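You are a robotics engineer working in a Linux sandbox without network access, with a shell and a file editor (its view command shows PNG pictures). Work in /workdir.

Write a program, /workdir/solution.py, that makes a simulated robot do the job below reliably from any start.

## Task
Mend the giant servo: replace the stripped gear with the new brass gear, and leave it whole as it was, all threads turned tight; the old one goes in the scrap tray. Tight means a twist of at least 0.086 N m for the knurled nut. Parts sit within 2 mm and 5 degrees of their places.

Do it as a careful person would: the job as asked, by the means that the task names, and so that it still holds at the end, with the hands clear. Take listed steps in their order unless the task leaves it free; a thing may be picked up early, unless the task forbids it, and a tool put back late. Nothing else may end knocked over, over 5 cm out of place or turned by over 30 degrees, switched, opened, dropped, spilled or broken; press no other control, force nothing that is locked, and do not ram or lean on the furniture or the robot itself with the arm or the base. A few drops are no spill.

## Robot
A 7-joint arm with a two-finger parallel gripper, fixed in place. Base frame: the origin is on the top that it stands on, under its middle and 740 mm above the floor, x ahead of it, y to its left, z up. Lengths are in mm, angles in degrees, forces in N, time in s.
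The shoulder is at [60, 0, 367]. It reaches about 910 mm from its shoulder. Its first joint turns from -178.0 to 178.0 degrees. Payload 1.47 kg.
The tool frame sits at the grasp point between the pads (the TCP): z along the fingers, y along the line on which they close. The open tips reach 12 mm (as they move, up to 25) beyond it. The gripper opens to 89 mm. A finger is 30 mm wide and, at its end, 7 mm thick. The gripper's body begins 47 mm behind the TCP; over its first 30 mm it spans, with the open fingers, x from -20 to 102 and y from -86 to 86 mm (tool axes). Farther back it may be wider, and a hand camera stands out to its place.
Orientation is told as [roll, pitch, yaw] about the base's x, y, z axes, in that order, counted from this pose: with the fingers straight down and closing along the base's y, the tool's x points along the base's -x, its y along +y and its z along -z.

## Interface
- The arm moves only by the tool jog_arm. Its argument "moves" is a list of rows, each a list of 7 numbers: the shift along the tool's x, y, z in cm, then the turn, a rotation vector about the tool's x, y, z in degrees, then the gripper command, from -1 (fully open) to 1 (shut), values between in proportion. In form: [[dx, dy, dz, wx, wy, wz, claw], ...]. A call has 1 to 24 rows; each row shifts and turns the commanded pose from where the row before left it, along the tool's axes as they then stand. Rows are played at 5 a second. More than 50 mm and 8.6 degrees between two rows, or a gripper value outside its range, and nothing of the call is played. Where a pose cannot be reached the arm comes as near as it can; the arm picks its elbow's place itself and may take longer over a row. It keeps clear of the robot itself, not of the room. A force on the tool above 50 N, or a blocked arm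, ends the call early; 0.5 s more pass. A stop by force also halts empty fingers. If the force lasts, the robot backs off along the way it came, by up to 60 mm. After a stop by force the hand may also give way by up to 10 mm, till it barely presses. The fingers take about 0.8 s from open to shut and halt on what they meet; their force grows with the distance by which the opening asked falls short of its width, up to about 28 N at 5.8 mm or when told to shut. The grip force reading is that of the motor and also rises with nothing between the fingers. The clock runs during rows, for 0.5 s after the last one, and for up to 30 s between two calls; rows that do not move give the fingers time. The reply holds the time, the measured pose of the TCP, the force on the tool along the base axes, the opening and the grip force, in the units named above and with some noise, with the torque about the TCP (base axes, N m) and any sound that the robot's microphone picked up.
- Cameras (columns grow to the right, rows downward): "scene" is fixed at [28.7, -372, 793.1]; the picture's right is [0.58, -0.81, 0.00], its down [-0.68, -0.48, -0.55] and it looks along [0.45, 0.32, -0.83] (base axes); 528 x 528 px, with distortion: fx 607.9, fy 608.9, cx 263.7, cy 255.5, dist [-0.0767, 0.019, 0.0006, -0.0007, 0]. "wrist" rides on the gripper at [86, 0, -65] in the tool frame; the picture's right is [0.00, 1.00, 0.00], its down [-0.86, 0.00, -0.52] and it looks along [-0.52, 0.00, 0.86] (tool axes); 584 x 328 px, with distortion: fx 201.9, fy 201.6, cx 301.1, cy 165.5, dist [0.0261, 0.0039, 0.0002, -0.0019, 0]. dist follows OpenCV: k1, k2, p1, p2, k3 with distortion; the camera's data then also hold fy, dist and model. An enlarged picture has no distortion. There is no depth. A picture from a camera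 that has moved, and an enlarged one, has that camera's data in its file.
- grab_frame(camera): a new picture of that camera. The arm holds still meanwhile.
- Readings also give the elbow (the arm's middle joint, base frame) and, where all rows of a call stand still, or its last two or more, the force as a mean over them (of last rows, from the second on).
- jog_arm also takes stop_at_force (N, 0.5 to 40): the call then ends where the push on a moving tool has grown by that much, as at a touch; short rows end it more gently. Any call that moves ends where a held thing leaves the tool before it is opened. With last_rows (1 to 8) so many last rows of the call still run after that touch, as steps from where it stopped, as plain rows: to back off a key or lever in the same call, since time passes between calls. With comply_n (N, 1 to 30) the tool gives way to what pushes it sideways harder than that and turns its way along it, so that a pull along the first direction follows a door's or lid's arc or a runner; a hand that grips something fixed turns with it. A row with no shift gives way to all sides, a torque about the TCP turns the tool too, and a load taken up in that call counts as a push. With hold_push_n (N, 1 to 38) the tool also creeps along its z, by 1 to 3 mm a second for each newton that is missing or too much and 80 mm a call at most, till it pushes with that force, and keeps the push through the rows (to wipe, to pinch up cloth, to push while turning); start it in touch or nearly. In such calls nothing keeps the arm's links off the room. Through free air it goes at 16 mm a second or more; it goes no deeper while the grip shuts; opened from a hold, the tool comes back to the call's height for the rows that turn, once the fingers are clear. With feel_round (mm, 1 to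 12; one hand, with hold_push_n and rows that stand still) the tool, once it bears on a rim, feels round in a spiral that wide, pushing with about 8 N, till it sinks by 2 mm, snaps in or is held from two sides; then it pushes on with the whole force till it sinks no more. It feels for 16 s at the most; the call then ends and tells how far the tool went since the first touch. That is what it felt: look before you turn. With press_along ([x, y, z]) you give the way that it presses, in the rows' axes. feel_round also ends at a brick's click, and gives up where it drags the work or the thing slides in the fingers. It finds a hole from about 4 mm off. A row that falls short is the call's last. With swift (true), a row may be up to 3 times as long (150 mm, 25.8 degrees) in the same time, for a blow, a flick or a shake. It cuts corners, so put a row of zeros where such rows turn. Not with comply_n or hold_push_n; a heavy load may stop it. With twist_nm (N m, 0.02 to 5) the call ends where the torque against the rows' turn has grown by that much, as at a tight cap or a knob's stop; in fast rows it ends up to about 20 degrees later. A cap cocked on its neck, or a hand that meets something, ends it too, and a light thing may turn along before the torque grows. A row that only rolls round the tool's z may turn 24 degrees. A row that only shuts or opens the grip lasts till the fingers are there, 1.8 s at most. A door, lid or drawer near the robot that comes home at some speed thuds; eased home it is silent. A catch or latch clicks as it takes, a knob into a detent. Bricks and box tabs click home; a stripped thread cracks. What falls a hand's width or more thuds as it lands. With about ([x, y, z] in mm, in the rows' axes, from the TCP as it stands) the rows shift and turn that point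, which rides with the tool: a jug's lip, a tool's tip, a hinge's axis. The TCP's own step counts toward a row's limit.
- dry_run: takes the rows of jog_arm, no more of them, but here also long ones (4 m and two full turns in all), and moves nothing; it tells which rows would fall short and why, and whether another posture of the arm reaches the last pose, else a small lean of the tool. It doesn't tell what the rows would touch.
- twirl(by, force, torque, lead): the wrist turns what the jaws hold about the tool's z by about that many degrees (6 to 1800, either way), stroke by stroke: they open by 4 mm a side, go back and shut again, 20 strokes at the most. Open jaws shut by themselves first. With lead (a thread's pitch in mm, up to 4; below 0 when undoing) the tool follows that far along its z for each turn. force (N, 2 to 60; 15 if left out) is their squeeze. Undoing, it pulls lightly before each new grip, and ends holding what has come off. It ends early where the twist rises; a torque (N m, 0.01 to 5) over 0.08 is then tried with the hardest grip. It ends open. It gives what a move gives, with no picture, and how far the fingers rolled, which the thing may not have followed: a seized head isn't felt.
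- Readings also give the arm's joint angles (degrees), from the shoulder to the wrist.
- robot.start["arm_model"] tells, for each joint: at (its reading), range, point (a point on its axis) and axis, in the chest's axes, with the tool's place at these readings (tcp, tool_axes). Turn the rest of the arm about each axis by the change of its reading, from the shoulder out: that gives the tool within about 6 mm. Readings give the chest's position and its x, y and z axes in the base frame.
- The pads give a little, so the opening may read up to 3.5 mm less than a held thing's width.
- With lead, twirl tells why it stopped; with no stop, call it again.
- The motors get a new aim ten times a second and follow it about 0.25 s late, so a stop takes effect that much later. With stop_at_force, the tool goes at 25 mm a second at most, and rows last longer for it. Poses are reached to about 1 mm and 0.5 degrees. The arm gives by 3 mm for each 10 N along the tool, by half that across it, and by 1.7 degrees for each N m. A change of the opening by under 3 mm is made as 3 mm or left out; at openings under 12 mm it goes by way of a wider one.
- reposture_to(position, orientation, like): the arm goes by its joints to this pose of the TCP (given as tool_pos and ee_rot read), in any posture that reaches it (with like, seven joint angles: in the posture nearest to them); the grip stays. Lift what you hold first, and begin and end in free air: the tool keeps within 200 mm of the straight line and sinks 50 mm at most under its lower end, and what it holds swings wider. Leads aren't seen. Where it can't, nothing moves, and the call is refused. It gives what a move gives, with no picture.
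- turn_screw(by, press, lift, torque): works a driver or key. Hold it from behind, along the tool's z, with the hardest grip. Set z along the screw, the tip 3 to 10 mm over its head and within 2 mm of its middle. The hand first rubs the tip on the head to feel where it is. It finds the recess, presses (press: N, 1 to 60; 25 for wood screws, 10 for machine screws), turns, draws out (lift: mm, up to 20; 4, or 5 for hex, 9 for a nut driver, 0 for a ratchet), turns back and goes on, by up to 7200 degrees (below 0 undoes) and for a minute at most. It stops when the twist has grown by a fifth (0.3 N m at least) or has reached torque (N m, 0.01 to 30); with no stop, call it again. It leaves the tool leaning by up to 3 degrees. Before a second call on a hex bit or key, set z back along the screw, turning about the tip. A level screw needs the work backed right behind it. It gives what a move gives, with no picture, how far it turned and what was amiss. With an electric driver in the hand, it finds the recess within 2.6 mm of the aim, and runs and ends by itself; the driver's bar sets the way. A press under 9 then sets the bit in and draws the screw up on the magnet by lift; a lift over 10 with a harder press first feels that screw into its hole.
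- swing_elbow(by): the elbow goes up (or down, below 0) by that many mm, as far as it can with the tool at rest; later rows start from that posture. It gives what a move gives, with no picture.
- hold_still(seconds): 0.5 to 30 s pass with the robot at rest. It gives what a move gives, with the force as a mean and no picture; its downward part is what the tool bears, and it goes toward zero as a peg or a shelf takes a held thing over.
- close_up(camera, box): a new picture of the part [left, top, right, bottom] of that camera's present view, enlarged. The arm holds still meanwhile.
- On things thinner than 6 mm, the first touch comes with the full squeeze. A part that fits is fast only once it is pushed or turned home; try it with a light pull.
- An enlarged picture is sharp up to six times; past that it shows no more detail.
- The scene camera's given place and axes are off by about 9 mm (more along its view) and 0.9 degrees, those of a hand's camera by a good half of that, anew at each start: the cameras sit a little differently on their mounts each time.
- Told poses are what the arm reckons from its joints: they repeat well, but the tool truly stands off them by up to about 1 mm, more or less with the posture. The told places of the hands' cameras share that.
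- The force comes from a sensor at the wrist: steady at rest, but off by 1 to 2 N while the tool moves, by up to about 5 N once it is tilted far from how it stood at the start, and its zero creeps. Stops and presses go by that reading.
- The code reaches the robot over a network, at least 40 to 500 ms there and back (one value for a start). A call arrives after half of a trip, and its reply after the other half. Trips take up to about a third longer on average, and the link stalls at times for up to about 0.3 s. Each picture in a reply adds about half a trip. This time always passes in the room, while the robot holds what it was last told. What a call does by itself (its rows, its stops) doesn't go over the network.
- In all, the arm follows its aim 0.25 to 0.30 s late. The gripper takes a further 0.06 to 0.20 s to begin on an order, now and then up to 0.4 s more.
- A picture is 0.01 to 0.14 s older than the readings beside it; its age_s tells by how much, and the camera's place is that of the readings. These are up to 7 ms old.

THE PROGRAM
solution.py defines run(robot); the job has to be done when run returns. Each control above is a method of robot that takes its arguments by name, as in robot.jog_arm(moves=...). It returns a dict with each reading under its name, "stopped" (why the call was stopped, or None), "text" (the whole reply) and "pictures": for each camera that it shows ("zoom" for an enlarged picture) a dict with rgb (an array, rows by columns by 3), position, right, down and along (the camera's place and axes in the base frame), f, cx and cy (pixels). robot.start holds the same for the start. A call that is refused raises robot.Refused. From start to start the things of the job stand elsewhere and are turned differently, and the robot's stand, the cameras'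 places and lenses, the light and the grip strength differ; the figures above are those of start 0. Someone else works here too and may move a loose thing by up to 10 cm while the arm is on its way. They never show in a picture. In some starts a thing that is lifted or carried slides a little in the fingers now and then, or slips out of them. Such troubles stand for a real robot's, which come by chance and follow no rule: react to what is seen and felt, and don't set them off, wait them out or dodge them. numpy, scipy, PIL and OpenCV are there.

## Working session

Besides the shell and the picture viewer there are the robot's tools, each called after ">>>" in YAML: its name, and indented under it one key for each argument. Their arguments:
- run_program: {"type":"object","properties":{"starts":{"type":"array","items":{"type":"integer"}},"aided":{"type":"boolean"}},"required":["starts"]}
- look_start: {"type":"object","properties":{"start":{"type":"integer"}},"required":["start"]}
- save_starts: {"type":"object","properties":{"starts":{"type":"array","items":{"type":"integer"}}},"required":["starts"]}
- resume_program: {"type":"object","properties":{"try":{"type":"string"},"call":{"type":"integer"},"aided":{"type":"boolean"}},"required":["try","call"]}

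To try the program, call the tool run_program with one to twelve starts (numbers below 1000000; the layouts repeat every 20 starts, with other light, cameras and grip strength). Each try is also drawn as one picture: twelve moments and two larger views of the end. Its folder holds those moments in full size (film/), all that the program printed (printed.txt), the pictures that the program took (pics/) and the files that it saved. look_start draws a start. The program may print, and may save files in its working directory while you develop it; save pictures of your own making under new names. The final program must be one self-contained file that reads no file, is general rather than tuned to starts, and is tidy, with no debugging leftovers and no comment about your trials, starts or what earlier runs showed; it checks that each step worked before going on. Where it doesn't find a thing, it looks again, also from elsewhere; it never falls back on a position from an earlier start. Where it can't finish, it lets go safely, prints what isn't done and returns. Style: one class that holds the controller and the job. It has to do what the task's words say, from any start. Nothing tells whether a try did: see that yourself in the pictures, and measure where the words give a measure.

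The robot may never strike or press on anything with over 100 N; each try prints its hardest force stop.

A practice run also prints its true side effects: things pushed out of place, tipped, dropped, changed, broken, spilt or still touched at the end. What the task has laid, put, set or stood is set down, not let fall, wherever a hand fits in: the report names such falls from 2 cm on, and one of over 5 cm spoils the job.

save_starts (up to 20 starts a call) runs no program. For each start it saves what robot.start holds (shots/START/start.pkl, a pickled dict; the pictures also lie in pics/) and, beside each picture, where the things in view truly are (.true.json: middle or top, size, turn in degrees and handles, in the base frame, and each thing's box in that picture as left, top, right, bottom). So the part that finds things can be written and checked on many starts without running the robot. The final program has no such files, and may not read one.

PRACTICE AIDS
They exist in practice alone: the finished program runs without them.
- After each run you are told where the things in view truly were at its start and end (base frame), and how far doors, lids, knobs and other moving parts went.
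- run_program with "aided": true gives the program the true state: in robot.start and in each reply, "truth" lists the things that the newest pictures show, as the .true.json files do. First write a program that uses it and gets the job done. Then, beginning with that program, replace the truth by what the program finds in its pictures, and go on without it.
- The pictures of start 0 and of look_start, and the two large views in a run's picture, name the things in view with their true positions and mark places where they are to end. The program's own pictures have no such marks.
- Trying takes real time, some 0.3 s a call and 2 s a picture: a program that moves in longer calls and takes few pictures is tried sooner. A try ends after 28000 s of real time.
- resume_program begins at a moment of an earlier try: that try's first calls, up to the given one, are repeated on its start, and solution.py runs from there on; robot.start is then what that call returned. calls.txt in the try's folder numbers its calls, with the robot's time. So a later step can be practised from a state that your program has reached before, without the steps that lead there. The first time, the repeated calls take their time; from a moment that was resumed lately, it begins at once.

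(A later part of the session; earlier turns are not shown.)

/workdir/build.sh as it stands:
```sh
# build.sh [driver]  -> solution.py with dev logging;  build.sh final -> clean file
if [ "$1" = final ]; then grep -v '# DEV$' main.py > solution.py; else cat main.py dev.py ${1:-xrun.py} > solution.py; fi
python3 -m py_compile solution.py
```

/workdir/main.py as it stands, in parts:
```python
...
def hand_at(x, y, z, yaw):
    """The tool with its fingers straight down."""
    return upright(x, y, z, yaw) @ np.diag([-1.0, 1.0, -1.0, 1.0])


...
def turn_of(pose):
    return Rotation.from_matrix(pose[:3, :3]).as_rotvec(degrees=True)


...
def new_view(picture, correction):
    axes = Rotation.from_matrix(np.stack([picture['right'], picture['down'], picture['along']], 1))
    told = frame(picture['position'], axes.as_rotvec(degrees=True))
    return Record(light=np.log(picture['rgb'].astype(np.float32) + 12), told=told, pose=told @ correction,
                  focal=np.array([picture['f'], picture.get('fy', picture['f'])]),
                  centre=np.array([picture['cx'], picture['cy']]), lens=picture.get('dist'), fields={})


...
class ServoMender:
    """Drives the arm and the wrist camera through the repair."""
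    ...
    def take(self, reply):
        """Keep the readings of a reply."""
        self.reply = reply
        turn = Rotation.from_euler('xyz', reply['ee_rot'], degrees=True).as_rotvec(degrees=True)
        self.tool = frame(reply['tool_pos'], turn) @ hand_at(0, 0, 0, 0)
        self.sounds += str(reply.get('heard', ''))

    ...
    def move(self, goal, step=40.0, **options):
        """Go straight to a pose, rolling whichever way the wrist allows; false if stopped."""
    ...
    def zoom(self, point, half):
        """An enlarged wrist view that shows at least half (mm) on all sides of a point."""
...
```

```bash
cd /workdir && sed -n 1,420p main.py
```

```text
"""Mend the giant servo: open it, swap the stripped gear for the brass one, and close it again.

Lengths are in mm and angles in degrees. A pose is a 4 x 4 matrix in the base frame. A part's
own frame lies in its underside, on its bore. The servo's frame lies on the table under the
threaded post, with x toward the motor gear.
"""
from types import SimpleNamespace as Record

import cv2
import numpy as np
from numpy.linalg import inv, norm
from scipy.optimize import least_squares, minimize
from scipy.spatial.transform import Rotation

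CRUISE = 140.0      # tool height at which a held part clears the servo
HIGH = 300.0        # tool height at which the fingers clear all that stands on the table
JAW_TRAVEL = 89.0
FINGER_REACH = 25.0
STROKE = 150.0      # the wrist turns the nut between plus and minus this angle
PITCH = 0.7
TIGHT = 0.086       # N m
TRIES = 3
SURE = 0.45         # share of a part's edges that must be seen


# ---------------------------------------------------------------------------------- geometry

def frame(place=(0, 0, 0), turn=(0, 0, 0)):
    pose = np.eye(4)
    pose[:3, :3] = Rotation.from_rotvec(np.array(turn, float), degrees=True).as_matrix()
    pose[:3, 3] = place
    return pose


def upright(x, y, z, yaw=0.0):
    return frame((x, y, z), (0, 0, yaw))


def hand_at(x, y, z, yaw):
    """The tool with its fingers straight down."""
    return upright(x, y, z, yaw) @ np.diag([-1.0, 1.0, -1.0, 1.0])


def raised(pose, by):
    return frame((0, 0, by)) @ pose


def apply(pose, points):
    return np.asarray(points) @ pose[:3, :3].T + pose[:3, 3]


def turn_of(pose):
    return Rotation.from_matrix(pose[:3, :3]).as_rotvec(degrees=True)


def yaw_of(pose):
    return np.degrees(np.arctan2(-pose[0, 1], pose[1, 1]))


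def tilt_of(pose):
    return np.degrees(np.arccos(min(1.0, abs(pose[2, 2]))))


def wrap(angle, period=360.0):
    return (angle + period / 2) % period - period / 2


def polar(radius, angle):
    return np.stack([radius * np.cos(np.radians(angle)), radius * np.sin(np.radians(angle))], -1)


def grid(xs, ys, zs):
    return np.stack(np.meshgrid(xs, ys, zs), -1).reshape(-1, 3).astype(float)


def spread(reach, step):
    return np.arange(-np.ceil(reach / step), np.ceil(reach / step) + 1) * step


# ------------------------------------------------------------------------------------ shapes
# A shape is a set of edge elements, each a pair of points close together on an edge.

def outline(corners, z, step):
    corners = np.vstack([corners, corners[:1]])
    run = np.concatenate([[0], np.cumsum(norm(np.diff(corners, axis=0), axis=1))])
    count = max(4, round(run[-1] / step))
    at = (np.arange(count)[:, None] + [0.45, 0.55]) * run[-1] / count
    return np.dstack([np.interp(at, run, corners[:, 0]), np.interp(at, run, corners[:, 1]), np.full_like(at, z)])


def ring(radius, z, step, centre=(0, 0)):
    return outline(polar(radius, np.arange(0, 360, 2)) + centre, z, step)


def oblong(back, front, side, z, step):
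    return outline(np.array([[back, -side], [front, -side], [front, side], [back, side]]), z, step)


def teeth(count, radius, z, slope):
    """The flanks of a gear's teeth, one tooth on the x axis."""
    angles = (np.arange(count)[:, None, None] + np.outer([-1, 1], [0.26 + slope / 10, 0.26 - slope / 10]))
    flanks = polar(np.array([radius - 0.07, radius + 0.07]), angles * 360 / count).reshape(-1, 2, 2)
    return np.dstack([flanks, np.full(flanks.shape[:2], z)])


HORN_HOLES = polar(12.42, np.arange(0, 360, 30))
IDLER_EDGES = np.vstack([ring(1.62, 16, 0.6), teeth(11, 3.5, 16, 0.1), teeth(11, 3.9, 16, 0.1)])


# period: the turn after which a part looks the same. width: its size between the jaws. grip: the tool's
# place in its frame. seat: its place in the servo's frame. entry: the height over the seat at which its bore
# begins to guide it. colour: its red and blue tint and its brightness against the table. grain: how
# coarsely it is searched for.
NUT = Record(name='knurled nut', edges=np.vstack([ring(7.6, 11, 0.8), ring(2.32, 11, 0.3)]),
             period=0, radius=8, height=11, width=15.3, grip=(0, 0, 27), seat=(0, 0, 82), entry=8,
             colour=(-0.1, 0.25, 0), grain=0.3)
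HORN = Record(name='horn', edges=np.vstack([ring(15.87, 8, 1.5)] + [ring(0.77, 8, 0.8, at) for at in HORN_HOLES]),
              period=30, radius=16, height=8, width=31.9, grip=(0, 0, 26.5), seat=(0, 0, 74), entry=16,
              colour=(0.8, 0.2, 0), grain=0.3)
COVER = Record(name='gear cover',
               edges=np.vstack([oblong(-14.8, 47, 16, 25, 2.5), ring(8.85, 27, 3), ring(4.55, 27, 1)]),
               period=360, radius=36, height=27, width=33.0, grip=(16, 0, 35), seat=(0, 0, 46), entry=22,
               colour=(-0.1, 0.25, -1.0), grain=0.7)
OUTPUT = Record(name='output gear',
                edges=np.vstack([ring(2.2, 31, 0.5), ring(2.97, 31, 0.7), teeth(34, 12.13, 15.8, 0.1)]),
                period=360 / 34, radius=13, height=31, width=24.1, grip=(0, 0, 34), seat=(0, 0, 49), entry=41,
                colour=(-0.1, 0.25, 0), grain=0.3)
STRIPPED = Record(name='stripped gear', edges=IDLER_EDGES,
                  period=360 / 11, radius=11, height=16, width=20.3, grip=(0, 0, 30), seat=(17.1, 0, 49), entry=19,
                  colour=(-0.07, 0.17, 0), grain=0.3)
BRASS = Record(**{**vars(STRIPPED), 'name': 'brass gear', 'colour': (0.05, -0.45, 0)})
PARTS = (NUT, HORN, COVER, OUTPUT, STRIPPED, BRASS)
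HOUSING = Record(edges=np.vstack([oblong(-14.8, 47, 16, 71, 2), oblong(-48, 80, 37.5, 5.7, 4)]),
                 period=360, radius=50, height=72, grain=1.0)
PLATE_BOX = ((-48, -37.5, -9), (80, 37.5, 6))
SERVO_BOXES = (PLATE_BOX, ((-36, -17, -9), (68, 17, 73)), ((-11, -11, -9), (11, 11, 94)))
TRAY = Record(size=(110, 85), level=14, floor=4, low=(-1.2, -0.4), high=(-0.25, 0.3))
BOARD = Record(size=(170, 50), level=7, floor=8, low=(0.085, -0.2), high=(0.35, 0.1))
THREAD_START = 4.2  # the loose nut rests this far over its seat


# ------------------------------------------------------------------------------------ vision

def new_view(picture, correction):
    axes = Rotation.from_matrix(np.stack([picture['right'], picture['down'], picture['along']], 1))
    told = frame(picture['position'], axes.as_rotvec(degrees=True))
    return Record(light=np.log(picture['rgb'].astype(np.float32) + 12), told=told, pose=told @ correction,
                  focal=np.array([picture['f'], picture.get('fy', picture['f'])]),
                  centre=np.array([picture['cx'], picture['cy']]), lens=picture.get('dist'), fields={})


def project(view, points):
    local = (np.asarray(points) - view.pose[:3, 3]) @ view.pose[:3, :3]
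    flat = local[..., :2] / np.maximum(local[..., 2:], 1e-3)
    if view.lens is not None:
        k1, k2, p1, p2 = view.lens[:4]
        square = np.minimum((flat ** 2).sum(-1, keepdims=True), 4.0)
        flat = flat * (1 + k1 * square + k2 * square ** 2 + 2 * (flat @ [p2, p1])[..., None]) + square * [p2, p1]
    return flat * view.focal + view.centre


def on_level(view, pixels, z):
    """Where the rays through these pixels meet the height z."""
    flat = (np.asarray(pixels, float) - view.centre) / view.focal
    if view.lens is not None:
        flat = cv2.undistortPoints(flat.reshape(-1, 1, 2), np.eye(3), np.array(view.lens, float)).reshape(flat.shape)
    rays = np.concatenate([flat, np.ones_like(flat[..., :1])], -1) @ view.pose[:3, :3].T
    return view.pose[:3, 3] + rays * (z - view.pose[2, 3]) / rays[..., 2:]


def scale_at(view, point):
    """Pixels to the mm."""
    return view.focal[0] / max(1.0, (point - view.pose[:3, 3]) @ view.pose[:3, 2])


def sample(image, pixels):
    rows = np.clip(pixels, -9, 9999).astype(np.float32).reshape(-1, pixels.shape[-2], 2)
    values = [cv2.remap(image, rows[k:k + 30000], None, cv2.INTER_LINEAR) for k in range(0, len(rows), 30000)]
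    return np.concatenate(values).reshape(pixels.shape[:-1] + image.shape[2:])


def tint(light):
    """Red and blue against green, which shade leaves nearly alone."""
    return light[..., ::2] - light[..., 1:2]


def edge_field(view, blur):
    """Thin edges as vectors at twice their direction, so that dark on light counts like light on dark."""
    if 0 not in view.fields:
        smooth = cv2.GaussianBlur(view.light, (0, 0), 1.0)
        slope = cv2.Sobel(smooth, -1, 1, 0) + 1j * cv2.Sobel(smooth, -1, 0, 1)
        slope = np.take_along_axis(slope, abs(slope).argmax(2)[..., None], 2)[..., 0]
        noise = max(2.5 * np.median(abs(slope)), 0.05)
        thin = cv2.Canny((1000 * slope.real).astype(np.int16), (1000 * slope.imag).astype(np.int16),
                         1000 * noise, 1500 * noise, L2gradient=True) > 0
        field = thin * np.minimum(1, abs(slope) / (3 * noise)) * np.exp(2j * np.angle(slope))
        view.fields[0] = np.dstack([field.real, field.imag]).astype(np.float32)
    if blur not in view.fields:
        view.fields[blur] = cv2.GaussianBlur(view.fields[0], (0, 0), blur) * np.float32(blur * np.sqrt(2 * np.pi))
    return view.fields[blur]


def match(view, edges, pose, blur, shifts=((0.0, 0.0, 0.0),)):
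    """The share of the edges that a view shows, for each shift of the pose."""
    ends = apply(pose, edges)
    along = np.diff(project(view, ends), axis=1)[:, 0]
    twice = 2 * np.arctan2(along[:, 0], -along[:, 1])
    seen = sample(edge_field(view, blur), project(view, ends.mean(1) + np.asarray(shifts)[:, None]))
    return (seen[..., 0] @ np.cos(twice) + seen[..., 1] @ np.sin(twice)) / len(edges)


def refine(view, shape, pose, free):
    """The best pose near this one, and its match.

    free: what may change; 0 and 1 shift it level, 2 along the line of sight, 3 to 5 turn it about its own axes.
    """
    top = frame((0, 0, shape.height))
    sight = (pose @ top - view.pose)[:3, 3]
    steps = np.diag(np.repeat([0.25, 15 / shape.radius], 3))
    steps[2, :3] = sight / 100

    def moved(amounts):
        change = amounts @ steps[list(free)]
        return frame(change[:3]) @ pose @ top @ frame(turn=change[3:]) @ inv(top)

    amounts = np.zeros(len(free))
    for blur in (2.5, 1.3):
        simplex = amounts + np.eye(len(free) + 1, len(free), -1)
        best = minimize(lambda trial: trial @ trial / 2000 - match(view, shape.edges, moved(trial), blur)[0], amounts,
                        method='Nelder-Mead', options={'initial_simplex': simplex, 'xatol': 0.03, 'fatol': 0.001})
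        amounts = best.x
    return moved(amounts), -best.fun


def locate(view, shape, guess, reach, lifts=(0.0,), swing=180.0):
    """Search a view for a shape: within reach of a guess, at these lifts and turned by up to swing."""
    scale = scale_at(view, apply(guess, (0, 0, shape.height)))
    blur = max(1.3, round(shape.grain * scale, 1))
    step = 1.4 * blur / scale
    shifts = grid(spread(reach, step), spread(reach, step), lifts)
    found = []
    for turn in spread(min(swing, shape.period / 2), np.degrees(1.3 * step / shape.radius)):
        turned = guess @ upright(0, 0, 0, turn)
        scores = match(view, shape.edges, turned, blur, shifts)
        found.append((scores.max(), frame(shifts[scores.argmax()]) @ turned))
    found.sort(key=lambda entry: -entry[0])
    free = (0, 1, 5) if shape.period else (0, 1)
    return max((refine(view, shape, pose, free) for _, pose in found[:3]), key=lambda entry: entry[1])


def red_spots(view):
    """Red things of the horn's size, each with how much its surroundings look like a wooden top."""
    red, blue = np.moveaxis(tint(view.light), 2, 0)
    mask = cv2.morphologyEx(((red > 0.55) & (blue > -0.35)).astype(np.uint8), cv2.MORPH_CLOSE, np.ones((3, 3)))
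    _, _, boxes, centres = cv2.connectedComponentsWithStats(mask)
    around = np.c_[polar(np.repeat([50, 70, 90], 36), np.arange(108) * 10), np.full(108, -40)]
    spots = []
    for box, centre in zip(boxes[1:], centres[1:]):
        place = on_level(view, centre, 80)
        if 18 < max(box[2:4]) / scale_at(view, place) < 60 and 200 < norm(place[:2]) < 850:
            spots.append((np.median(sample(red - blue, project(view, place + around))), place))
    return spots


def inside(pose, box, points, margin=0.0):
    local = apply(inv(pose), points)
    return ((local > np.subtract(box[0], margin)) & (local < np.add(box[1], margin))).all(-1)


def disc(radius):
    return cv2.getStructuringElement(cv2.MORPH_ELLIPSE, (2 * int(radius) + 1,) * 2)


def hand_points(gap):
    """Points on the underside of the fingers and of the gripper's body, in the tool's frame."""
    fingers = np.vstack([grid(np.linspace(-17, 17, 5), np.outer([-1, 1], gap / 2 + np.linspace(0, 9 + 0.8 * up, 3)).ravel(),
                              [FINGER_REACH - up]) for up in (0, 12, 24, 40)])
    return fingers, grid(np.linspace(-28, 110, 11), np.linspace(-94, 94, 13), [-45])


# --------------------------------------------------------------------------------------- job

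class ServoMender:
    """Drives the arm and the wrist camera through the repair."""

    def __init__(self, robot):
        self.robot = robot
        self.claw = -1.0
        self.sounds = ''
        self.take(robot.start)
        self.correction = np.eye(4)
        self.camera = new_view(robot.start['pictures']['wrist'], self.correction)
        self.mount = inv(self.tool) @ self.camera.told
        self.servo = None       # the servo's frame
        self.survey = []        # wide views from high up
        self.table = None       # the table's colour
        self.homes = {}         # where each part belongs
        self.blocked = []       # hand poses that could not be reached
        self.poses = {}         # where each part was last seen
        self.part = None        # the part in the fingers
        self.held = None        # its pose in the tool's frame
        self.overhead = None

    # ------------------------------------------------------------------------------- motion

    def take(self, reply):
        """Keep the readings of a reply."""
        self.reply = reply
        turn = Rotation.from_euler('xyz', reply['ee_rot'], degrees=True).as_rotvec(degrees=True)
        self.tool = frame(reply['tool_pos'], turn) @ hand_at(0, 0, 0, 0)
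        self.sounds += str(reply.get('heard', ''))

    def jog(self, rows, **options):
        """Play rows of a shift (mm) and a turn; false if the arm stopped early."""
        moves = [[float(v) for v in (*np.divide(row[:3], 10), *row[3:], self.claw)] for row in rows]
        for first in range(0, len(moves), 24):
            self.take(self.robot.jog_arm(moves=moves[first:first + 24], **options))
            if self.part and self.reply['finger_gap'] < 5:
                part, self.part = self.part, None
                self.poses[part.name] = self.tool @ self.held
                raise RuntimeError(f'the {part.name} slipped out of the fingers')
            if self.reply['stopped']:
                return False
        return True

    def set_jaws(self, gap):
        self.claw = float(np.clip(1 - 2 * gap / JAW_TRAVEL, -1, 1))

    def grip(self, gap):
        self.set_jaws(gap)
        self.jog([np.zeros(6)])

    def wrist_angle(self):
        return self.reply['joint angles'][6]

    def move(self, goal, step=40.0, **options):
        """Go straight to a pose, rolling whichever way the wrist allows; false if stopped."""
        start, change = self.tool, inv(self.tool) @ goal
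        swing = wrap(np.degrees(np.arctan2(goal[1, 3], goal[0, 3]) - np.arctan2(start[1, 3], start[0, 3])))
        roll = yaw_of(change)
        if abs(self.wrist_angle() + swing + roll) > 180:
            roll -= 360 * np.sign(self.wrist_angle() + swing + roll)
        lean = turn_of(upright(0, 0, 0, -roll) @ change)
        count = int(max(norm(change[:3, 3]) / step, (abs(roll) + norm(lean)) / 8.4)) + 1
        way = [frame(share * change[:3, 3], (0, 0, share * roll)) @ frame(turn=share * lean)
               for share in np.linspace(0, 1, count + 1)]
        steps = [inv(before) @ after for before, after in zip(way, way[1:])]
        return self.jog([(*row[:3, 3], *turn_of(row)) for row in steps], **options)

    def rise_to(self, height, step=30.0, **options):
        return self.move(raised(self.tool, height - self.tool[2, 3]), step, **options)

    def travel(self, goal):
        """Go to a pose by way of a safe height."""
        level = max(CRUISE, goal[2, 3])
        if self.tool[2, 3] < CRUISE - 5:
            self.rise_to(CRUISE)
        self.move(raised(goal, level - goal[2, 3]))
        if goal[2, 3] < level:
            self.move(goal, 25)

    def roll(self, angle, step=23.0, **options):
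        """Turn about the tool's own axis; false if stopped."""
        count = int(abs(angle) / step) + 1
        return self.jog([(0, 0, 0, 0, 0, angle / count)] * count, **options)

    # ------------------------------------------------------------------------------ looking

    def wide(self):
        return new_view(self.robot.grab_frame(camera='wrist')['pictures']['wrist'], self.correction)

    def zoom(self, point, half):
        """An enlarged wrist view that shows at least half (mm) on all sides of a point."""
        self.camera.pose = self.tool @ self.mount @ self.correction
        size = np.array(self.camera.light.shape[1::-1], float)
        box = size * np.clip(half * scale_at(self.camera, point) / size[1], 1 / 12, 0.49)
        middle = np.clip(project(self.camera, point), box, size - box)
        reply = self.robot.close_up(camera='wrist', box=[float(v) for v in (*(middle - box), *(middle + box))])
        return new_view(reply['pictures']['zoom'], self.correction)

    def horn_guesses(self):
        """Places where the horn may be, the likeliest first; then more, from other viewpoints."""
        views = [new_view(self.robot.start['pictures'][name], np.eye(4)) for name in ('scene', 'wrist')]
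        for azimuth in (0, 50, -50, -100, 100, None):
            spots = sorted((spot for view in views for spot in red_spots(view)), key=lambda spot: -spot[0])
            yield from (place for _, place in spots[:3])
            if azimuth is not None:
                self.travel(hand_at(*polar(430, azimuth), HIGH + 80, azimuth + 180))
                views = [new_view(self.robot.grab_frame(camera='scene')['pictures']['scene'], np.eye(4)), self.wide()]

    def find_servo(self):
        """Find the horn, then the way that the servo's housing lies under it."""
        for x, y, _ in self.horn_guesses():
            facing = np.degrees(np.arctan2(y, x)) + 180
            self.travel(hand_at(x, y, HIGH, facing + np.clip(wrap(yaw_of(self.tool) - facing), -150, 150)))
            view = self.zoom(np.array([x, y, 82]), 40)
            horn, score = locate(view, HORN, upright(x, y, 74), 30, (-6, 0, 6))
            note('horn', horn, score)  # DEV
            if score < 0.4:
                continue
            horn, _ = refine(view, HORN, horn, (0, 1, 2, 5))
            self.calibrate([(view, horn, 0.6)])
            x, y = self.poses[HORN.name][:2, 3]
            self.servo, score = locate(self.zoom(np.array([x, y, 40]), 85), HOUSING, upright(x, y, 0), 3)
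            note('housing', self.servo, score)  # DEV
            if score > 0.25:
                return view, horn
        raise RuntimeError('the servo was not found')

    def calibrate(self, sightings):
        """Fit the camera's true mounting and the horn's place to sightings: (view, horn as seen, its doubt)."""
        holes = np.c_[HORN_HOLES, np.full(12, HORN.height)]
        pixels = [project(view, apply(horn, holes)) for view, horn, _ in sightings]

        def errors(values):
            model = apply(upright(*values[6:8], HORN.seat[2], values[8]), holes)
            terms = [values[:3] / 5, values[3:6] / 0.8]
            for (view, _, doubt), seen in zip(sightings, pixels):
                trial = Record(**{**vars(view), 'pose': view.told @ frame(values[:3], values[3:6])})
                off = (on_level(trial, seen, model[0, 2]) - model)[:, :2]
```

```bash
cd /workdir && sed -n 420,885p main.py
```

```text
                off = (on_level(trial, seen, model[0, 2]) - model)[:, :2]
                terms += [off.mean(0) / doubt, (off - off.mean(0)).ravel() * 2 / doubt]
            return np.concatenate(terms)

        last = sightings[-1][1]
        values = least_squares(errors, [0] * 6 + [*last[:2, 3], yaw_of(last)]).x
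        note('calib', values, norm(errors(values)))  # DEV
        self.correction = frame(values[:3], values[3:6])
        self.poses[HORN.name] = upright(*values[6:8], HORN.seat[2], values[8])

    def work_yaw(self):
        """The hand's yaw at the servo: jaws across the housing, wrist near the middle of its range."""
        outward = self.servo[:2, 0] @ self.servo[:2, 3] > 0
        return yaw_of(self.servo) + 180 * outward

    def get_bearings(self):
        """Find the servo, survey the table round it and calibrate the camera on the horn's holes."""
        sightings = [(*self.find_servo(), 0.6)]
        for wrist in np.sign(self.wrist_angle()) * np.array([120, -120, 0]):
            self.roll(wrist - self.wrist_angle())
            self.survey.append(self.wide())
        for height, roll, doubt in ((175, 0, 0.3), (118, 0, 0.15), (118, 100, 0.1), (118, -200, 0.1), (118, 100, 0.15)):
            horn = self.poses[HORN.name]
            if roll:
                self.roll(roll)
            else:
                self.move(hand_at(*horn[:2, 3], height, self.work_yaw()), 30)
            reach = 18 if len(sightings) < 2 else 7
            view = self.zoom(apply(horn, (0, 0, 8)), 17 + reach)
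            seen, score = locate(view, HORN, horn, reach, (-8, -4, 0, 4, 8), 4)
            note('sight', seen, score)  # DEV
            if score > SURE:
                sightings.append((view, refine(view, HORN, seen, range(6))[0], doubt))
                self.calibrate(sightings)
        if len(sightings) < 5:
            raise RuntimeError('the horn could not be measured')
        for view in self.survey:
            view.pose = view.told @ self.correction
        post = self.poses[HORN.name][:2, 3]
        self.servo = upright(*post, 0, yaw_of(self.servo))
        self.move(hand_at(*post, 175, self.work_yaw()))
        self.servo, score = refine(self.zoom(apply(self.servo, (16, 0, 50)), 70), HOUSING, self.servo, (5,))
        note('servo', self.servo, score)  # DEV
        self.homes = {part.name: self.servo @ frame(part.seat) for part in PARTS}
        self.homes[HORN.name] = self.poses[HORN.name]
        self.poses = {part.name: self.homes[part.name] for part in PARTS if part is not BRASS}
        around = apply(self.servo, np.c_[polar(np.repeat([70, 95, 120], 36), np.arange(108) * 10), np.zeros(108)])
        colours = np.vstack([sample(view.light, project(view, around)) for view in self.survey])
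        self.table = np.median(colours[colours[:, 1] > np.percentile(colours[:, 1], 40)], 0)
        spots = sorted((spot for view in self.survey for spot in self.spots(view, BRASS)), key=lambda spot: -spot[0])
        note('table', self.table, 'brass spots', *[np.array([s, *p]) for s, p in spots[:6]])  # DEV
        if spots:
            self.poses[BRASS.name] = upright(*spots[0][1], 0)

    # ---------------------------------------------------------------------------- the table

    def against_table(self, view):
        """Each pixel's red and blue tint and brightness, less the table's."""
        light = cv2.GaussianBlur(view.light, (0, 0), 0.8) - self.table
        return np.dstack([tint(light), light[..., 1]]).astype(np.float32)

    def bare(self, view):
        """1 where a view shows the bare table."""
        if 'bare' not in view.fields:
            colour = self.against_table(view)
            mask = (abs(colour[..., :2]) < (0.08, 0.11)).all(2) & (colour[..., 2] > -1.0)
            mask = cv2.morphologyEx(mask.astype(np.float32), cv2.MORPH_CLOSE, disc(1))
            view.fields['bare'] = cv2.morphologyEx(mask, cv2.MORPH_OPEN, disc(2))
        return view.fields['bare']

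    def unseen(self, views, points):
        """The share of each row of points behind which none of the views shows the table."""
        return 1 - np.max([sample(self.bare(view), project(view, points)) for view in views], 0).mean(-1)

    def top_view(self, view, image, z):
        """An image of a view laid out on the height z, 1.5 mm to the pixel, and each pixel's place."""
        steps = spread(450, 1.5)
        places = (self.servo[:3, 3] + grid(steps, steps, [z])).reshape(len(steps), len(steps), 3)
        return sample(image, project(view, places)), places

    def find_oblong(self, view, thing):
        """The pose of the tray or the pin board, known by its colour and size; None if it is not in full view."""
        colour, places = self.top_view(view, self.against_table(view), thing.level)
        mask = ((colour[..., :2] > thing.low) & (colour[..., :2] < thing.high)).all(2) & (colour[..., 2] > -1.5)
        mask = cv2.morphologyEx(mask.astype(np.uint8), cv2.MORPH_OPEN, disc(2))
        for contour in cv2.findContours(mask, cv2.RETR_EXTERNAL, cv2.CHAIN_APPROX_SIMPLE)[0]:
            centre, size, yaw = cv2.minAreaRect(places[contour[:, 0, 1], contour[:, 0, 0], :2].astype(np.float32))
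            if max(abs(np.sort(size)[::-1] - thing.size)) < 16:
                return upright(*centre, thing.floor, yaw + 90 * (size[0] < size[1]))
        return None

    def spots(self, view, part):
        """Patches of a part's colour and size in a wide view, as (likeness, place)."""
        colour, places = self.top_view(view, self.against_table(view), 0.7 * part.height)
        like = np.minimum(colour @ np.float32(part.colour) / norm(part.colour) ** 2, 1.2).astype(np.float32)
        like = cv2.morphologyEx(like, cv2.MORPH_TOPHAT, disc(part.width * 0.75))
        like = cv2.GaussianBlur(cv2.morphologyEx(like, cv2.MORPH_OPEN, disc(part.width / 7)), (0, 0), part.width / 8)
        peaks = (like == cv2.dilate(like, disc(12))) & (like > 0.2)
        around = np.c_[polar(part.radius + 25, np.arange(0, 360, 15)), np.zeros(24)]
        others = [pose[:2, 3] for name, pose in self.poses.items() if name != part.name and pose[2, 3] < 20]
        found = []
        for place, likeness in zip(places[peaks], like[peaks]):
            if any(norm(place[:2] - other) < 14 for other in others) or inside(self.servo, SERVO_BOXES[1], place):
                continue
            if self.unseen(self.survey + [view], place + [0, 0, 100] + around) < 0.7:
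                found.append((likeness * (1.4 - self.unseen([view], place + around)), place[:2]))
        return sorted(found, key=lambda spot: -spot[0])

    def crowding(self, part, places, yaw, views, pins=None):
        """How ill the hand fits, open for a part, at each of these places; 0 where all is known to be free."""
        fingers, body = (apply(hand_at(0, 0, 0, yaw), points) + places[:, None] for points in hand_points(part.width + 12))
        points = np.concatenate([fingers, body], 1)
        boxes = [(self.servo, box) for box in SERVO_BOXES]
        for other in PARTS:
            if other is not part and other.name in self.poses and self.poses[other.name][2, 3] < 20:
                half = np.array([other.radius, other.width / 2, 0])
                boxes.append((self.poses[other.name] @ frame((*other.grip[:2], 0)), (-half, half + [0, 0, other.height])))
        if pins is not None:
            boxes += [(pins @ frame((x, 0, 0)), ((-4, -4, 0), (4, 4, 9))) for x in (-60, -20, 20, 60)]
        hits = sum(inside(pose, box, points, 1.0).sum(1) for pose, box in boxes)
        return np.sqrt(hits) + 2 * self.unseen(views, fingers) + 3 * self.unseen(self.survey + views, body)

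    def look_over(self, x, y, ahead=0.0):
        """Bring the hand over a place, or ahead of it so that the camera is, with room for the gripper."""
        yaws = yaw_of(self.tool) + np.array([0, 45, -45, 90, -90, 135, -135, 180])
        hands = [hand_at(x, y, CRUISE, yaw) @ frame((-ahead, 0, 0)) for yaw in yaws]
        costs = [self.unseen(self.survey, apply(hand, hand_points(0)[1])) + 0.02 * k for k, hand in enumerate(hands)]
        self.travel(hands[np.argmin(costs)])

    # -------------------------------------------------------------------------------- parts

    def guesses(self, part):
        """Where a part was last seen; then what wide views from several places suggest."""
        if part.name in self.poses:
            yield self.poses[part.name]
        last = self.poses.pop(part.name, self.servo)[:2, 3]
        tried = []
        for x, y, turn in ((*last, 0), (*self.servo[:2, 3], 90), (*self.servo[:2, 3], -90), (*self.servo[:2, 3], 180)):
            self.rise_to(HIGH)
            self.move(hand_at(x, y, HIGH, self.work_yaw() + turn) @ frame((-40, 0, 0)))
            spots = self.spots(self.wide(), part)
            spots.sort(key=lambda spot: -spot[0] / (1 + (norm(spot[1] - last) / 180) ** 2))
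            note('spots', *[np.array([s, *p]) for s, p in spots[:6]])  # DEV
            for _, place in spots[:3]:
                if all(norm(place - other) > 10 for other in tried):
                    tried.append(place)
                    yield upright(*place, 0) @ frame(np.multiply(part.grip, [-1, -1, 0]))

    def on_servo(self, part, pose):
        return norm(pose[:2, 3] - self.homes[part.name][:2, 3]) < 5 and pose[2, 3] > part.seat[2] - 3

    def see_on_servo(self, part):
        """The pose of a part on its pin or post, seen from where the hand is; None if it is not there."""
        home = self.homes[part.name]
        view = self.zoom(apply(home, (*part.grip[:2], 0.7 * part.height)), part.radius + 7)
        pose, score = locate(view, part, home, 0.6, np.arange(-1, 6, 0.4), min(3, part.period) if part is COVER else 180)
        note('on servo', part.name, pose, score, 'rel', inv(home) @ pose)  # DEV
        return pose if score > SURE else None

    def find(self, part):
        """The pose of a part, with the hand left over it."""
        for guess in self.guesses(part):
            middle = apply(guess, (*part.grip[:2], 0))
            if self.on_servo(part, guess):
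                self.travel(hand_at(*middle[:2], max(CRUISE - 12, middle[2] + part.height + 35), self.work_yaw()))
                pose = self.see_on_servo(part)
                if pose is not None:
                    return pose
                continue
            self.look_over(*middle[:2])
            view = self.zoom(middle + [0, 0, part.height / 2], part.radius + 14)
            pose, score = locate(view, part, upright(*guess[:2, 3], 0, yaw_of(guess)), 36 if part is COVER else 13, (0, 7))
            note('find', part.name, pose, score)  # DEV
            if score > SURE:
                self.overhead = view
                return pose
        raise RuntimeError(f'the {part.name} was not found')

    def plan_grasp(self, part, pose):
        """For a part on the table: its pose on what it stands on, and the hand's yaw with the most room."""
        view = self.wide()
        board, tray = self.find_oblong(view, BOARD), self.find_oblong(view, TRAY)
        level = 6 * inside(self.servo, PLATE_BOX, (*pose[:2, 3], 0))
        for stand, thing in ((board, BOARD), (tray, TRAY)):
            if stand is not None and (abs(apply(inv(stand), pose[:3, 3])[:2]) < np.divide(thing.size, 2)).all():
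                level = thing.floor
        pose = upright(*on_level(self.overhead, project(self.overhead, apply(pose, (0, 0, part.height))),
                                 level + part.height)[:2], level, yaw_of(pose))
        outline_points = apply(pose, np.vstack([ring(part.width / 2 + 2, z, 3)[:, 0] for z in (0, part.height)]))
        cv2.fillConvexPoly(self.bare(view), cv2.convexHull(project(view, outline_points).astype(np.int32)), 1.0)
        matched = yaw_of(pose) + self.work_yaw() - yaw_of(self.homes[part.name])
        place = apply(pose, [part.grip])

        def cost(yaw):
            return (self.crowding(part, place, yaw, [view], board)[0] + abs(wrap(yaw - yaw_of(self.tool))) / 900
                    + abs(wrap(yaw - matched, part.period or 1)) / 300
                    + sum(norm(at - place[0]) < 6 and abs(wrap(yaw - turn, 180)) < 25 for at, turn in self.blocked))

        yaw = min(matched + np.arange(0, 360, 180 if part is COVER else 6), key=cost)
        note('plan', pose, 'board', board, 'tray', tray, 'yaw', wrap(yaw), 'cost', cost(yaw))  # DEV
        return pose, yaw

    def pick(self, part):
        """Find a part, grip it and lift it."""
        note('=== pick', part.name)  # DEV
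        self.set_jaws(part.width + 12)
        pose, yaw = self.find(part), self.work_yaw()
        fitted = self.on_servo(part, pose)
        if fitted:
            pose = upright(*self.homes[part.name][:2, 3], max(part.seat[2], pose[2, 3] - 1), yaw_of(pose))
        else:
            pose, yaw = self.plan_grasp(part, pose)
            self.poses[part.name] = pose
            x, y, _ = apply(pose, part.grip)
            self.travel(hand_at(x, y, pose[2, 3] + part.height + 38, yaw))
            view = self.zoom(np.array([x, y, pose[2, 3] + 0.7 * part.height]), part.radius + 7)
            pose, score = locate(view, part, pose, 4, swing=6)
            note('near', pose, score)  # DEV
            if score < SURE:
                raise RuntimeError(f'the {part.name} is not where it was seen')
        self.poses[part.name] = pose
        if fitted and (part is OUTPUT or part is STRIPPED):
            self.homes[part.name] = upright(*self.homes[part.name][:3, 3], yaw_of(pose))
            self.homes[BRASS.name] = self.homes[STRIPPED.name]
        goal = hand_at(*apply(pose, part.grip), yaw)
        reached = self.move(raised(goal, 6), 5, stop_at_force=4) and self.move(goal, 3, stop_at_force=4)
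        if reached:
            self.grip(0)
        if not reached or abs(self.reply['finger_gap'] - part.width) > 3:
            self.blocked.append((goal[:3, 3], yaw))
            self.let_go(part)
            raise RuntimeError(f'the {part.name} could not be gripped')
        if fitted and part is NUT:
            pose = raised(self.homes[NUT.name], self.unscrew(pose[2, 3] - part.seat[2]))
        self.part, self.held = part, inv(self.tool) @ pose
        self.held[1, 3] = 0
        self.rise_to(self.tool[2, 3] + (part.entry + 3 if fitted else 12), 6)
        self.rise_to(CRUISE)
        self.inspect(part)

    def inspect(self, part):
        """Measure how the part sits in the fingers."""
        view = self.zoom(apply(self.tool @ self.held, (*part.grip[:2], 0.7 * part.height)), part.radius + 8)
        tool = view.told @ inv(self.mount)
        pose, score = locate(view, part, tool @ self.held, 7, swing=4 if part is COVER else 180)
        slid, better = refine(view, part, pose, range(6))
        note('in hand', part.name, 'was', self.held[:3, 3], 'now', (inv(tool) @ pose)[:3, 3], 'yaw', yaw_of(pose) - yaw_of(tool @ self.held), score, 'full', (inv(tool) @ slid)[:3, 3], turn_of(inv(tool) @ slid @ inv(inv(tool) @ pose)), better)  # DEV
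        if better > score + 0.12:
            pose, score = slid, better
        if score > SURE:
            self.held = inv(tool) @ pose

    def set_down(self, part, hand, level):
        """Lower the held part until it stands on this level, and let go."""
        self.travel(raised(hand, level + 10 - (hand @ self.held)[2, 3]))
        self.rise_to(self.tool[2, 3] - 18, 1.6, stop_at_force=2.5)
        pose = self.tool @ self.held
        note('set down', pose)  # DEV
        self.poses[part.name] = upright(*pose[:2, 3], level, yaw_of(pose))
        self.let_go(part)
        self.rise_to(CRUISE)

    def let_go(self, part):
        self.part = None
        self.grip(part.width + 12)

    def free_spot(self, part, views):
        """The best hand pose for laying a part down, as far as these views show, and what speaks against it."""
        places = apply(self.servo, grid(spread(180, 12) + 16, spread(180, 12), [part.grip[2]]))
        patch = np.c_[polar(np.repeat(np.linspace(0, part.radius + 22, 5), 24), np.arange(120) * 15), np.zeros(120)]
        ground = places[:, None] * [1, 1, 0]
        faults = 20 * self.unseen(views, ground + patch) + (abs(norm(places[:, :2], axis=1) - 470) > 175)
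        for other in PARTS:
            if other is not part and other.name in self.poses and self.poses[other.name][2, 3] < 20:
                middle = apply(self.poses[other.name], other.grip)
                faults += norm((places - middle)[:, :2], axis=1) < part.radius + other.radius + 32
        liking = (norm((places - self.servo[:3, 3])[:, :2], axis=1) + norm((places - self.tool[:3, 3])[:, :2], axis=1)) / 800
        liking += self.unseen(self.survey, ground + patch * 70 / (part.radius + 22))
        options = []
        for turn in (0, 90, -90):
            yaw = self.work_yaw() + turn
            fault = faults + self.crowding(part, places, yaw, views)
            best = np.argmin(fault + liking)
            options.append((fault[best] + liking[best] + abs(turn) / 400, fault[best], hand_at(*places[best, :2], CRUISE, yaw)))
        _, fault, hand = min(options, key=lambda option: option[0])
        note('spot', hand, fault)  # DEV
        return hand, fault

    def park(self, part):
        """Lay the held part on a free patch of the table, which is looked at first."""
        hand, _ = self.free_spot(part, self.survey)
        for _ in range(3):
            self.travel(hand @ frame((-40, 0, 0)))
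            hand, fault = self.free_spot(part, [self.wide()])
            if fault < 0.5:
                break
        self.set_down(part, hand, 0)

    def find_tray(self):
        """The tray's pose, seen from right over it."""
        views = [self.wide()] + self.survey[::-1]
        for turn in (0, 90, -90, 180, None):
            for tray in (self.find_oblong(view, TRAY) for view in views):
                if tray is not None:
                    self.look_over(*tray[:2, 3], 40)
                    view = self.wide()
                    seen = self.find_oblong(view, TRAY)
                    note('tray', tray, seen)  # DEV
                    if seen is not None:
                        return seen, view
                    break
            if turn is not None:
                self.rise_to(HIGH)
                self.move(hand_at(*self.servo[:2, 3], HIGH, self.work_yaw() + turn))
                views = [self.wide()]
        raise RuntimeError('the scrap tray was not found')

    def scrap(self, part):
        """Set the held part down in the tray and see that it lies there."""
        tray, view = self.find_tray()
        place = np.array([[*tray[:2, 3], TRAY.floor + part.grip[2]]])
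        yaw = min(yaw_of(self.tool) + np.arange(0, 360, 15), key=lambda yaw: (
            self.crowding(part, place, yaw, [view])[0] + abs(wrap(yaw - yaw_of(self.tool))) / 900))
        self.set_down(part, hand_at(*tray[:2, 3], CRUISE, yaw), TRAY.floor)
        pose = self.find(part)
        tray, _ = self.find_tray()
        if (abs(apply(inv(tray), pose[:3, 3])[:2]) > np.divide(TRAY.size, 2)).any():
            raise RuntimeError(f'the {part.name} is not in the tray')

    # ------------------------------------------------------------------------------ fitting

    def fitting_pose(self, part):
        """The tool pose that puts the held part in its place, with the hand as near its usual yaw as may be."""
        home = self.homes[part.name]
        spare = wrap(self.work_yaw() - yaw_of(home @ inv(self.held)))
        turn = part.period * round(spare / part.period) if 0 < part.period < 360 else spare * (part.period == 0)
        return home @ upright(0, 0, THREAD_START * (part is NUT), turn) @ inv(self.held)

    def lower_onto(self, part):
        """Lower the held part onto its pin or post, feeling for it where it catches; true once it is down."""
        goal = self.fitting_pose(part)
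        entry = part.entry - THREAD_START * (part is NUT)
        if self.move(raised(goal, entry + 4), 5, stop_at_force=4):
            self.move(raised(goal, entry + 1), 1.6, stop_at_force=4)
        note('aim', (self.tool - goal)[:3, 3], 'yaw', yaw_of(self.tool) - yaw_of(goal))  # DEV
        for attempt in range(4):
            self.rise_to(goal[2, 3] - 2, 1.8, stop_at_force=5 if attempt else 3)
            left = self.tool[2, 3] - goal[2, 3]
            note('down', (self.tool - goal)[:3, 3])  # DEV
            if left < (3.6 if part is COVER else 1.2):
                return True
            if left > entry + 3:
                break
            self.jog([np.zeros(6)] * 8, hold_push_n=5, feel_round=2 + attempt)
        return False

    def fit(self, part):
        """Put the held part in its place on the servo, and see that it sits there."""
        for _ in range(3):
            self.travel(raised(self.fitting_pose(part), 98 - part.seat[2] - THREAD_START * (part is NUT)))
            self.inspect(part)
            if self.lower_onto(part):
                break
            self.rise_to(self.tool[2, 3] + 20, 6)
        else:
            self.park(part)
            raise RuntimeError(f'the {part.name} did not go on')
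        self.part, self.poses[part.name] = None, self.homes[part.name]
        if part is NUT:
            self.tighten()
        self.let_go(part)
        self.rise_to(max(CRUISE - 12, part.seat[2] + part.height + 35))
        pose = self.see_on_servo(part)
        if part is COVER and pose is not None and pose[2, 3] < part.seat[2] + 4.5:
            self.press_cover()
        elif pose is None or pose[2, 3] > part.seat[2] + 1.5:
            raise RuntimeError(f'the {part.name} is not seated')

    def press_cover(self):
        """Press the cover with the shut fingertips until it snaps home."""
        self.set_jaws(0)
        for along, force in ((24, 22), (30, 30), (24, 36)):
            if 'snap' in self.sounds:
                return
            above = hand_at(*apply(self.servo, (along, 0, 72 + FINGER_REACH + 6)), self.work_yaw())
            self.move(raised(above, 22))
            self.move(above, 5, stop_at_force=4)
            self.rise_to(above[2, 3] - 18, 1.2, stop_at_force=force)
            self.rise_to(CRUISE - 12)
        if 'snap' not in self.sounds:
            raise RuntimeError('the gear cover did not snap home')

    # ------------------------------------------------------------------------------ the nut

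    def regrip(self, wrist, lift):
        """Take the nut anew, with the wrist at this angle, where it stands so far over its seat."""
        self.grip(NUT.width + 9)
        self.roll(wrist - self.wrist_angle())
        self.move(hand_at(*self.servo[:2, 3], NUT.seat[2] + NUT.grip[2] + lift, yaw_of(self.tool)))
        self.grip(0)

    def comes_free(self):
        """Whether a light pull lifts the nut; if not, the hand goes back down."""
        height = self.tool[2, 3]
        if self.rise_to(height + 6, 1.2, stop_at_force=4):
            return True
        self.rise_to(height)
        return False

    def unscrew(self, lift):
        """Undo the gripped nut, which stands so far over its seat, and draw it off; gives its new lift."""
        for _ in range(14):
            height = self.tool[2, 3]
            if lift > THREAD_START - 0.8 and self.comes_free():
                return THREAD_START + self.tool[2, 3] - height
            if self.wrist_angle() < -60:
                self.regrip(STROKE, lift)
            turn = self.wrist_angle() + STROKE
            self.roll(-turn)
            lift = min(THREAD_START, lift + PITCH * turn / 360)
        self.let_go(NUT)
        raise RuntimeError('the nut did not come off')

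    def tighten(self):
        """Screw the gripped nut down, then wring it until the jaws slip, and measure the twist."""
        lift = THREAD_START
        for _ in range(14):
            turn = STROKE - self.wrist_angle()
            if not self.roll(turn, 20, twist_nm=0.07):
                self.regrip(-70, lift)
                idle, twists = self.reply['wrist_torque'][2], []
                for _ in range(14):
                    self.roll(9, 5)
                    twists.append(self.reply['wrist_torque'][2] - max(0, idle))
                note('twists', np.array(twists), idle)  # DEV
                if sorted(twists)[-2] > 1.25 * TIGHT:
                    return
            else:
                lift = max(0, lift - PITCH * turn / 360)
            self.regrip(-STROKE, lift)
        self.let_go(NUT)
        raise RuntimeError('the nut did not come tight')

    # ------------------------------------------------------------------------------ the job

    def shift(self, part, deliver):
        """Pick a part up and deliver it, beginning anew whenever a check fails."""
        for _ in range(TRIES):
            self.sounds = ''
            try:
                if self.part is None:
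                    self.pick(part)
                return deliver(part)
            except RuntimeError as setback:
                note('SETBACK', setback)  # DEV
                print(f'{setback}; trying again')
        raise RuntimeError(f'the {part.name} could not be brought to its place')

    def mend(self):
        self.get_bearings()
        for part in (NUT, HORN, COVER, OUTPUT):
            self.shift(part, self.park)
        self.shift(STRIPPED, self.scrap)
        for part in (BRASS, OUTPUT, COVER, HORN, NUT):
            self.shift(part, self.fit)
        self.rise_to(CRUISE + 60)
```

```bash
cd /workdir && cat logs.py && cat lg.sh && cat ov.py && cat tools.py && ls runs | tail -30
```

```text
# parse a run's log: every close_up with its file, the note after it, tool pose, truth and final calibration
import re,glob,numpy as np,builtins
builtins.note=lambda *a:None
import main
from tools import load
def parse(run):
    files={'close_up':sorted(glob.glob(f'runs/{run}/pics/*zoom.png')),'grab_frame':[f for f in sorted(glob.glob(f'runs/{run}/pics/*wrist.png'))]}
    out=[];truth={};n=0;fix=None;tool=None;cur=None;servo=None
    for l in open(f'runs/{run}/log.txt'):
        m=re.match(r'\s+T (.*?) \[(.*?)\] (\S+) (\S+)',l)
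        if m: truth[m[1]]=([float(v) for v in m[2].split(',')],float(m[3]),float(m[4])); continue
        m=re.match(r'\s+#(\d+) close_up',l)
        if m:
            cur=dict(file=files['close_up'][n] if n<len(files['close_up']) else None,call=int(m[1]),notes=[],tool=tool,truth=dict(truth),run=run); n+=1; out.append(cur); continue
        m=re.match(r'\s+#(\d+) \S+ jog \d+ (\{.*?\})? ?\[(.*?)\] \[(.*?)\]',l)
        if m: tool=[float(v) for v in (m[3]+','+m[4]).split(',')]
        if l.startswith('    #'): cur=None; continue
        if l.startswith('calib'): fix=[float(v) for v in re.search(r'\[(.*?)\]',l)[1].split(',')]
        if l.startswith('servo '): servo=[float(v) for v in re.findall(r'-?\d+\.\d+',l)[:4]]
        if cur is not None: cur['notes'].append(l.strip()); cur['truth']=dict(truth)
    for o in out: o['fix']=fix; o['servo']=servo
    return out
def view(o):
    return main.new_view(load(o['file']),main.frame(o['fix'][:3],o['fix'][3:6]))
# lg.sh run_start [grep -v pattern]
grep -v 'T leaflet\|T small\|T pin\|T motor' runs/$1/log.txt | sed -e 's/\([0-9]\)00 /\1 /g' -e 's/stopped in row/row/' -e 's/the force on the tool changed by as much as was asked.*/FORCE/' -e "s/'stop_at_force'/saf/" | cut -c1-${2:-230}
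from logs import *
from main import *
def draw(v,edges,pose,k=2,img=None,col=(0,255,255),crop=None):
    if img is None:
        img=np.clip(np.exp(v.light)-12,0,255).astype(np.uint8)[:,:,::-1]
        img=cv2.resize(img,None,fx=k,fy=k,interpolation=cv2.INTER_CUBIC)
    for p in project(v,apply(pose,edges.mean(1))):
        cv2.circle(img,tuple(int(round(x*16)) for x in ((p+0.5)*k-0.5)),14,col,-1,cv2.LINE_AA,4)
    return img
def crop(img,f=0.62):
    h,w=img.shape[:2]; a=int(w*(1-f)/2); return img[:,a:w-a]
if __name__=='__main__':
    L={o['file'][-12:-9]:o for o in parse('019_start5')}
    ims=[]
    for key,part in (('189',BRASS),('160',STRIPPED),('216',OUTPUT),('199',BRASS),('153',STRIPPED),('135',OUTPUT)):
        o=L[key]; v=view(o); n=o['notes'][0]; num=[float(x) for x in re.findall(r'-?\d+\.\d+',n)]
        if n.startswith('in hand'):
            tool=hand_at(*o['tool'][:3],o['tool'][5]); g=upright(*apply(tool,num[3:6]),o['truth'][part.name][1])
        else: g=upright(*num[:4])
        p,s=locate(v,part,g,1.5); print(key,s,p[:3,3],v.light.shape)
        ims.append(crop(draw(v,part.edges,p)))
    cv2.imwrite('my/ov.png',np.vstack([np.hstack(ims[:3]),np.hstack(ims[3:])]))
import json,cv2,numpy as np,glob
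def load(f):
    f=f[:-4] if f.endswith('.png') else f
    p=json.load(open(f+'.json'))
    for k in ('position','right','down','along','dist'):
        if k in p: p[k]=np.array(p[k],float)
    p['rgb']=cv2.imread(f+'.png')[:,:,::-1].copy(); p['file']=f
    return p
009_start12
010_start12
011_start12
012_start12
013_start12
015_start12
016_start12
017_start12
018_start0
018_start16
018_start17
018_start2
019_start0
019_start1
019_start2
019_start3
019_start4
019_start5
020_start0
020_start10
020_start11
020_start13
020_start14
020_start17
020_start18
020_start3
020_start6
020_start7
020_start8
020_start9
```

```bash
cd /workdir && cat > e4.py <<'EOF'

def run(robot):
    m = ServoMender(robot)
    def rel(t, v):
        r = inv(t) @ v.told
        return np.round(r[:3, 3], 2), np.round(turn_of(inv(m.mount) @ r), 2)
    print('start', np.round(m.mount[:3, 3], 2), robot.start['tool_pos'], robot.start['ee_rot'])
    for x, y, z, yaw in ((430, 0, 330, 180), (430, 0, 300, 180), (400, 50, 300, 90), (410, 50, 300, 90), (410, 50, 297, 90), (450, -50, 320, 200)):
        m.move(hand_at(x, y, z, yaw))
        print('jog  ', m.reply['tool_pos'], m.reply['ee_rot'])
        v = m.zoom(np.array([x, y, 0]), 50); print('  zoom', *rel(m.tool, v), np.round(v.told[:3, 3], 2))
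        r = robot.grab_frame(camera='wrist'); v = new_view(r['pictures']['wrist'], np.eye(4))
        if 'tool_pos' in r: m.take(r)
        print('  grab', m.reply['tool_pos'], m.reply['ee_rot'], *rel(m.tool, v), np.round(v.told[:3, 3], 2), 'tool_pos' in r)
        for k in range(3):
            m.take(robot.hold_still(seconds=0.5))
            v = m.zoom(np.array([x, y, 0]), 50); print('  hold', m.reply['tool_pos'], m.reply['ee_rot'], *rel(m.tool, v), np.round(v.told[:3, 3], 2))
    print(r.keys(), r['text'])
EOF
bash build.sh e4.py
```

```text
(no output)
```

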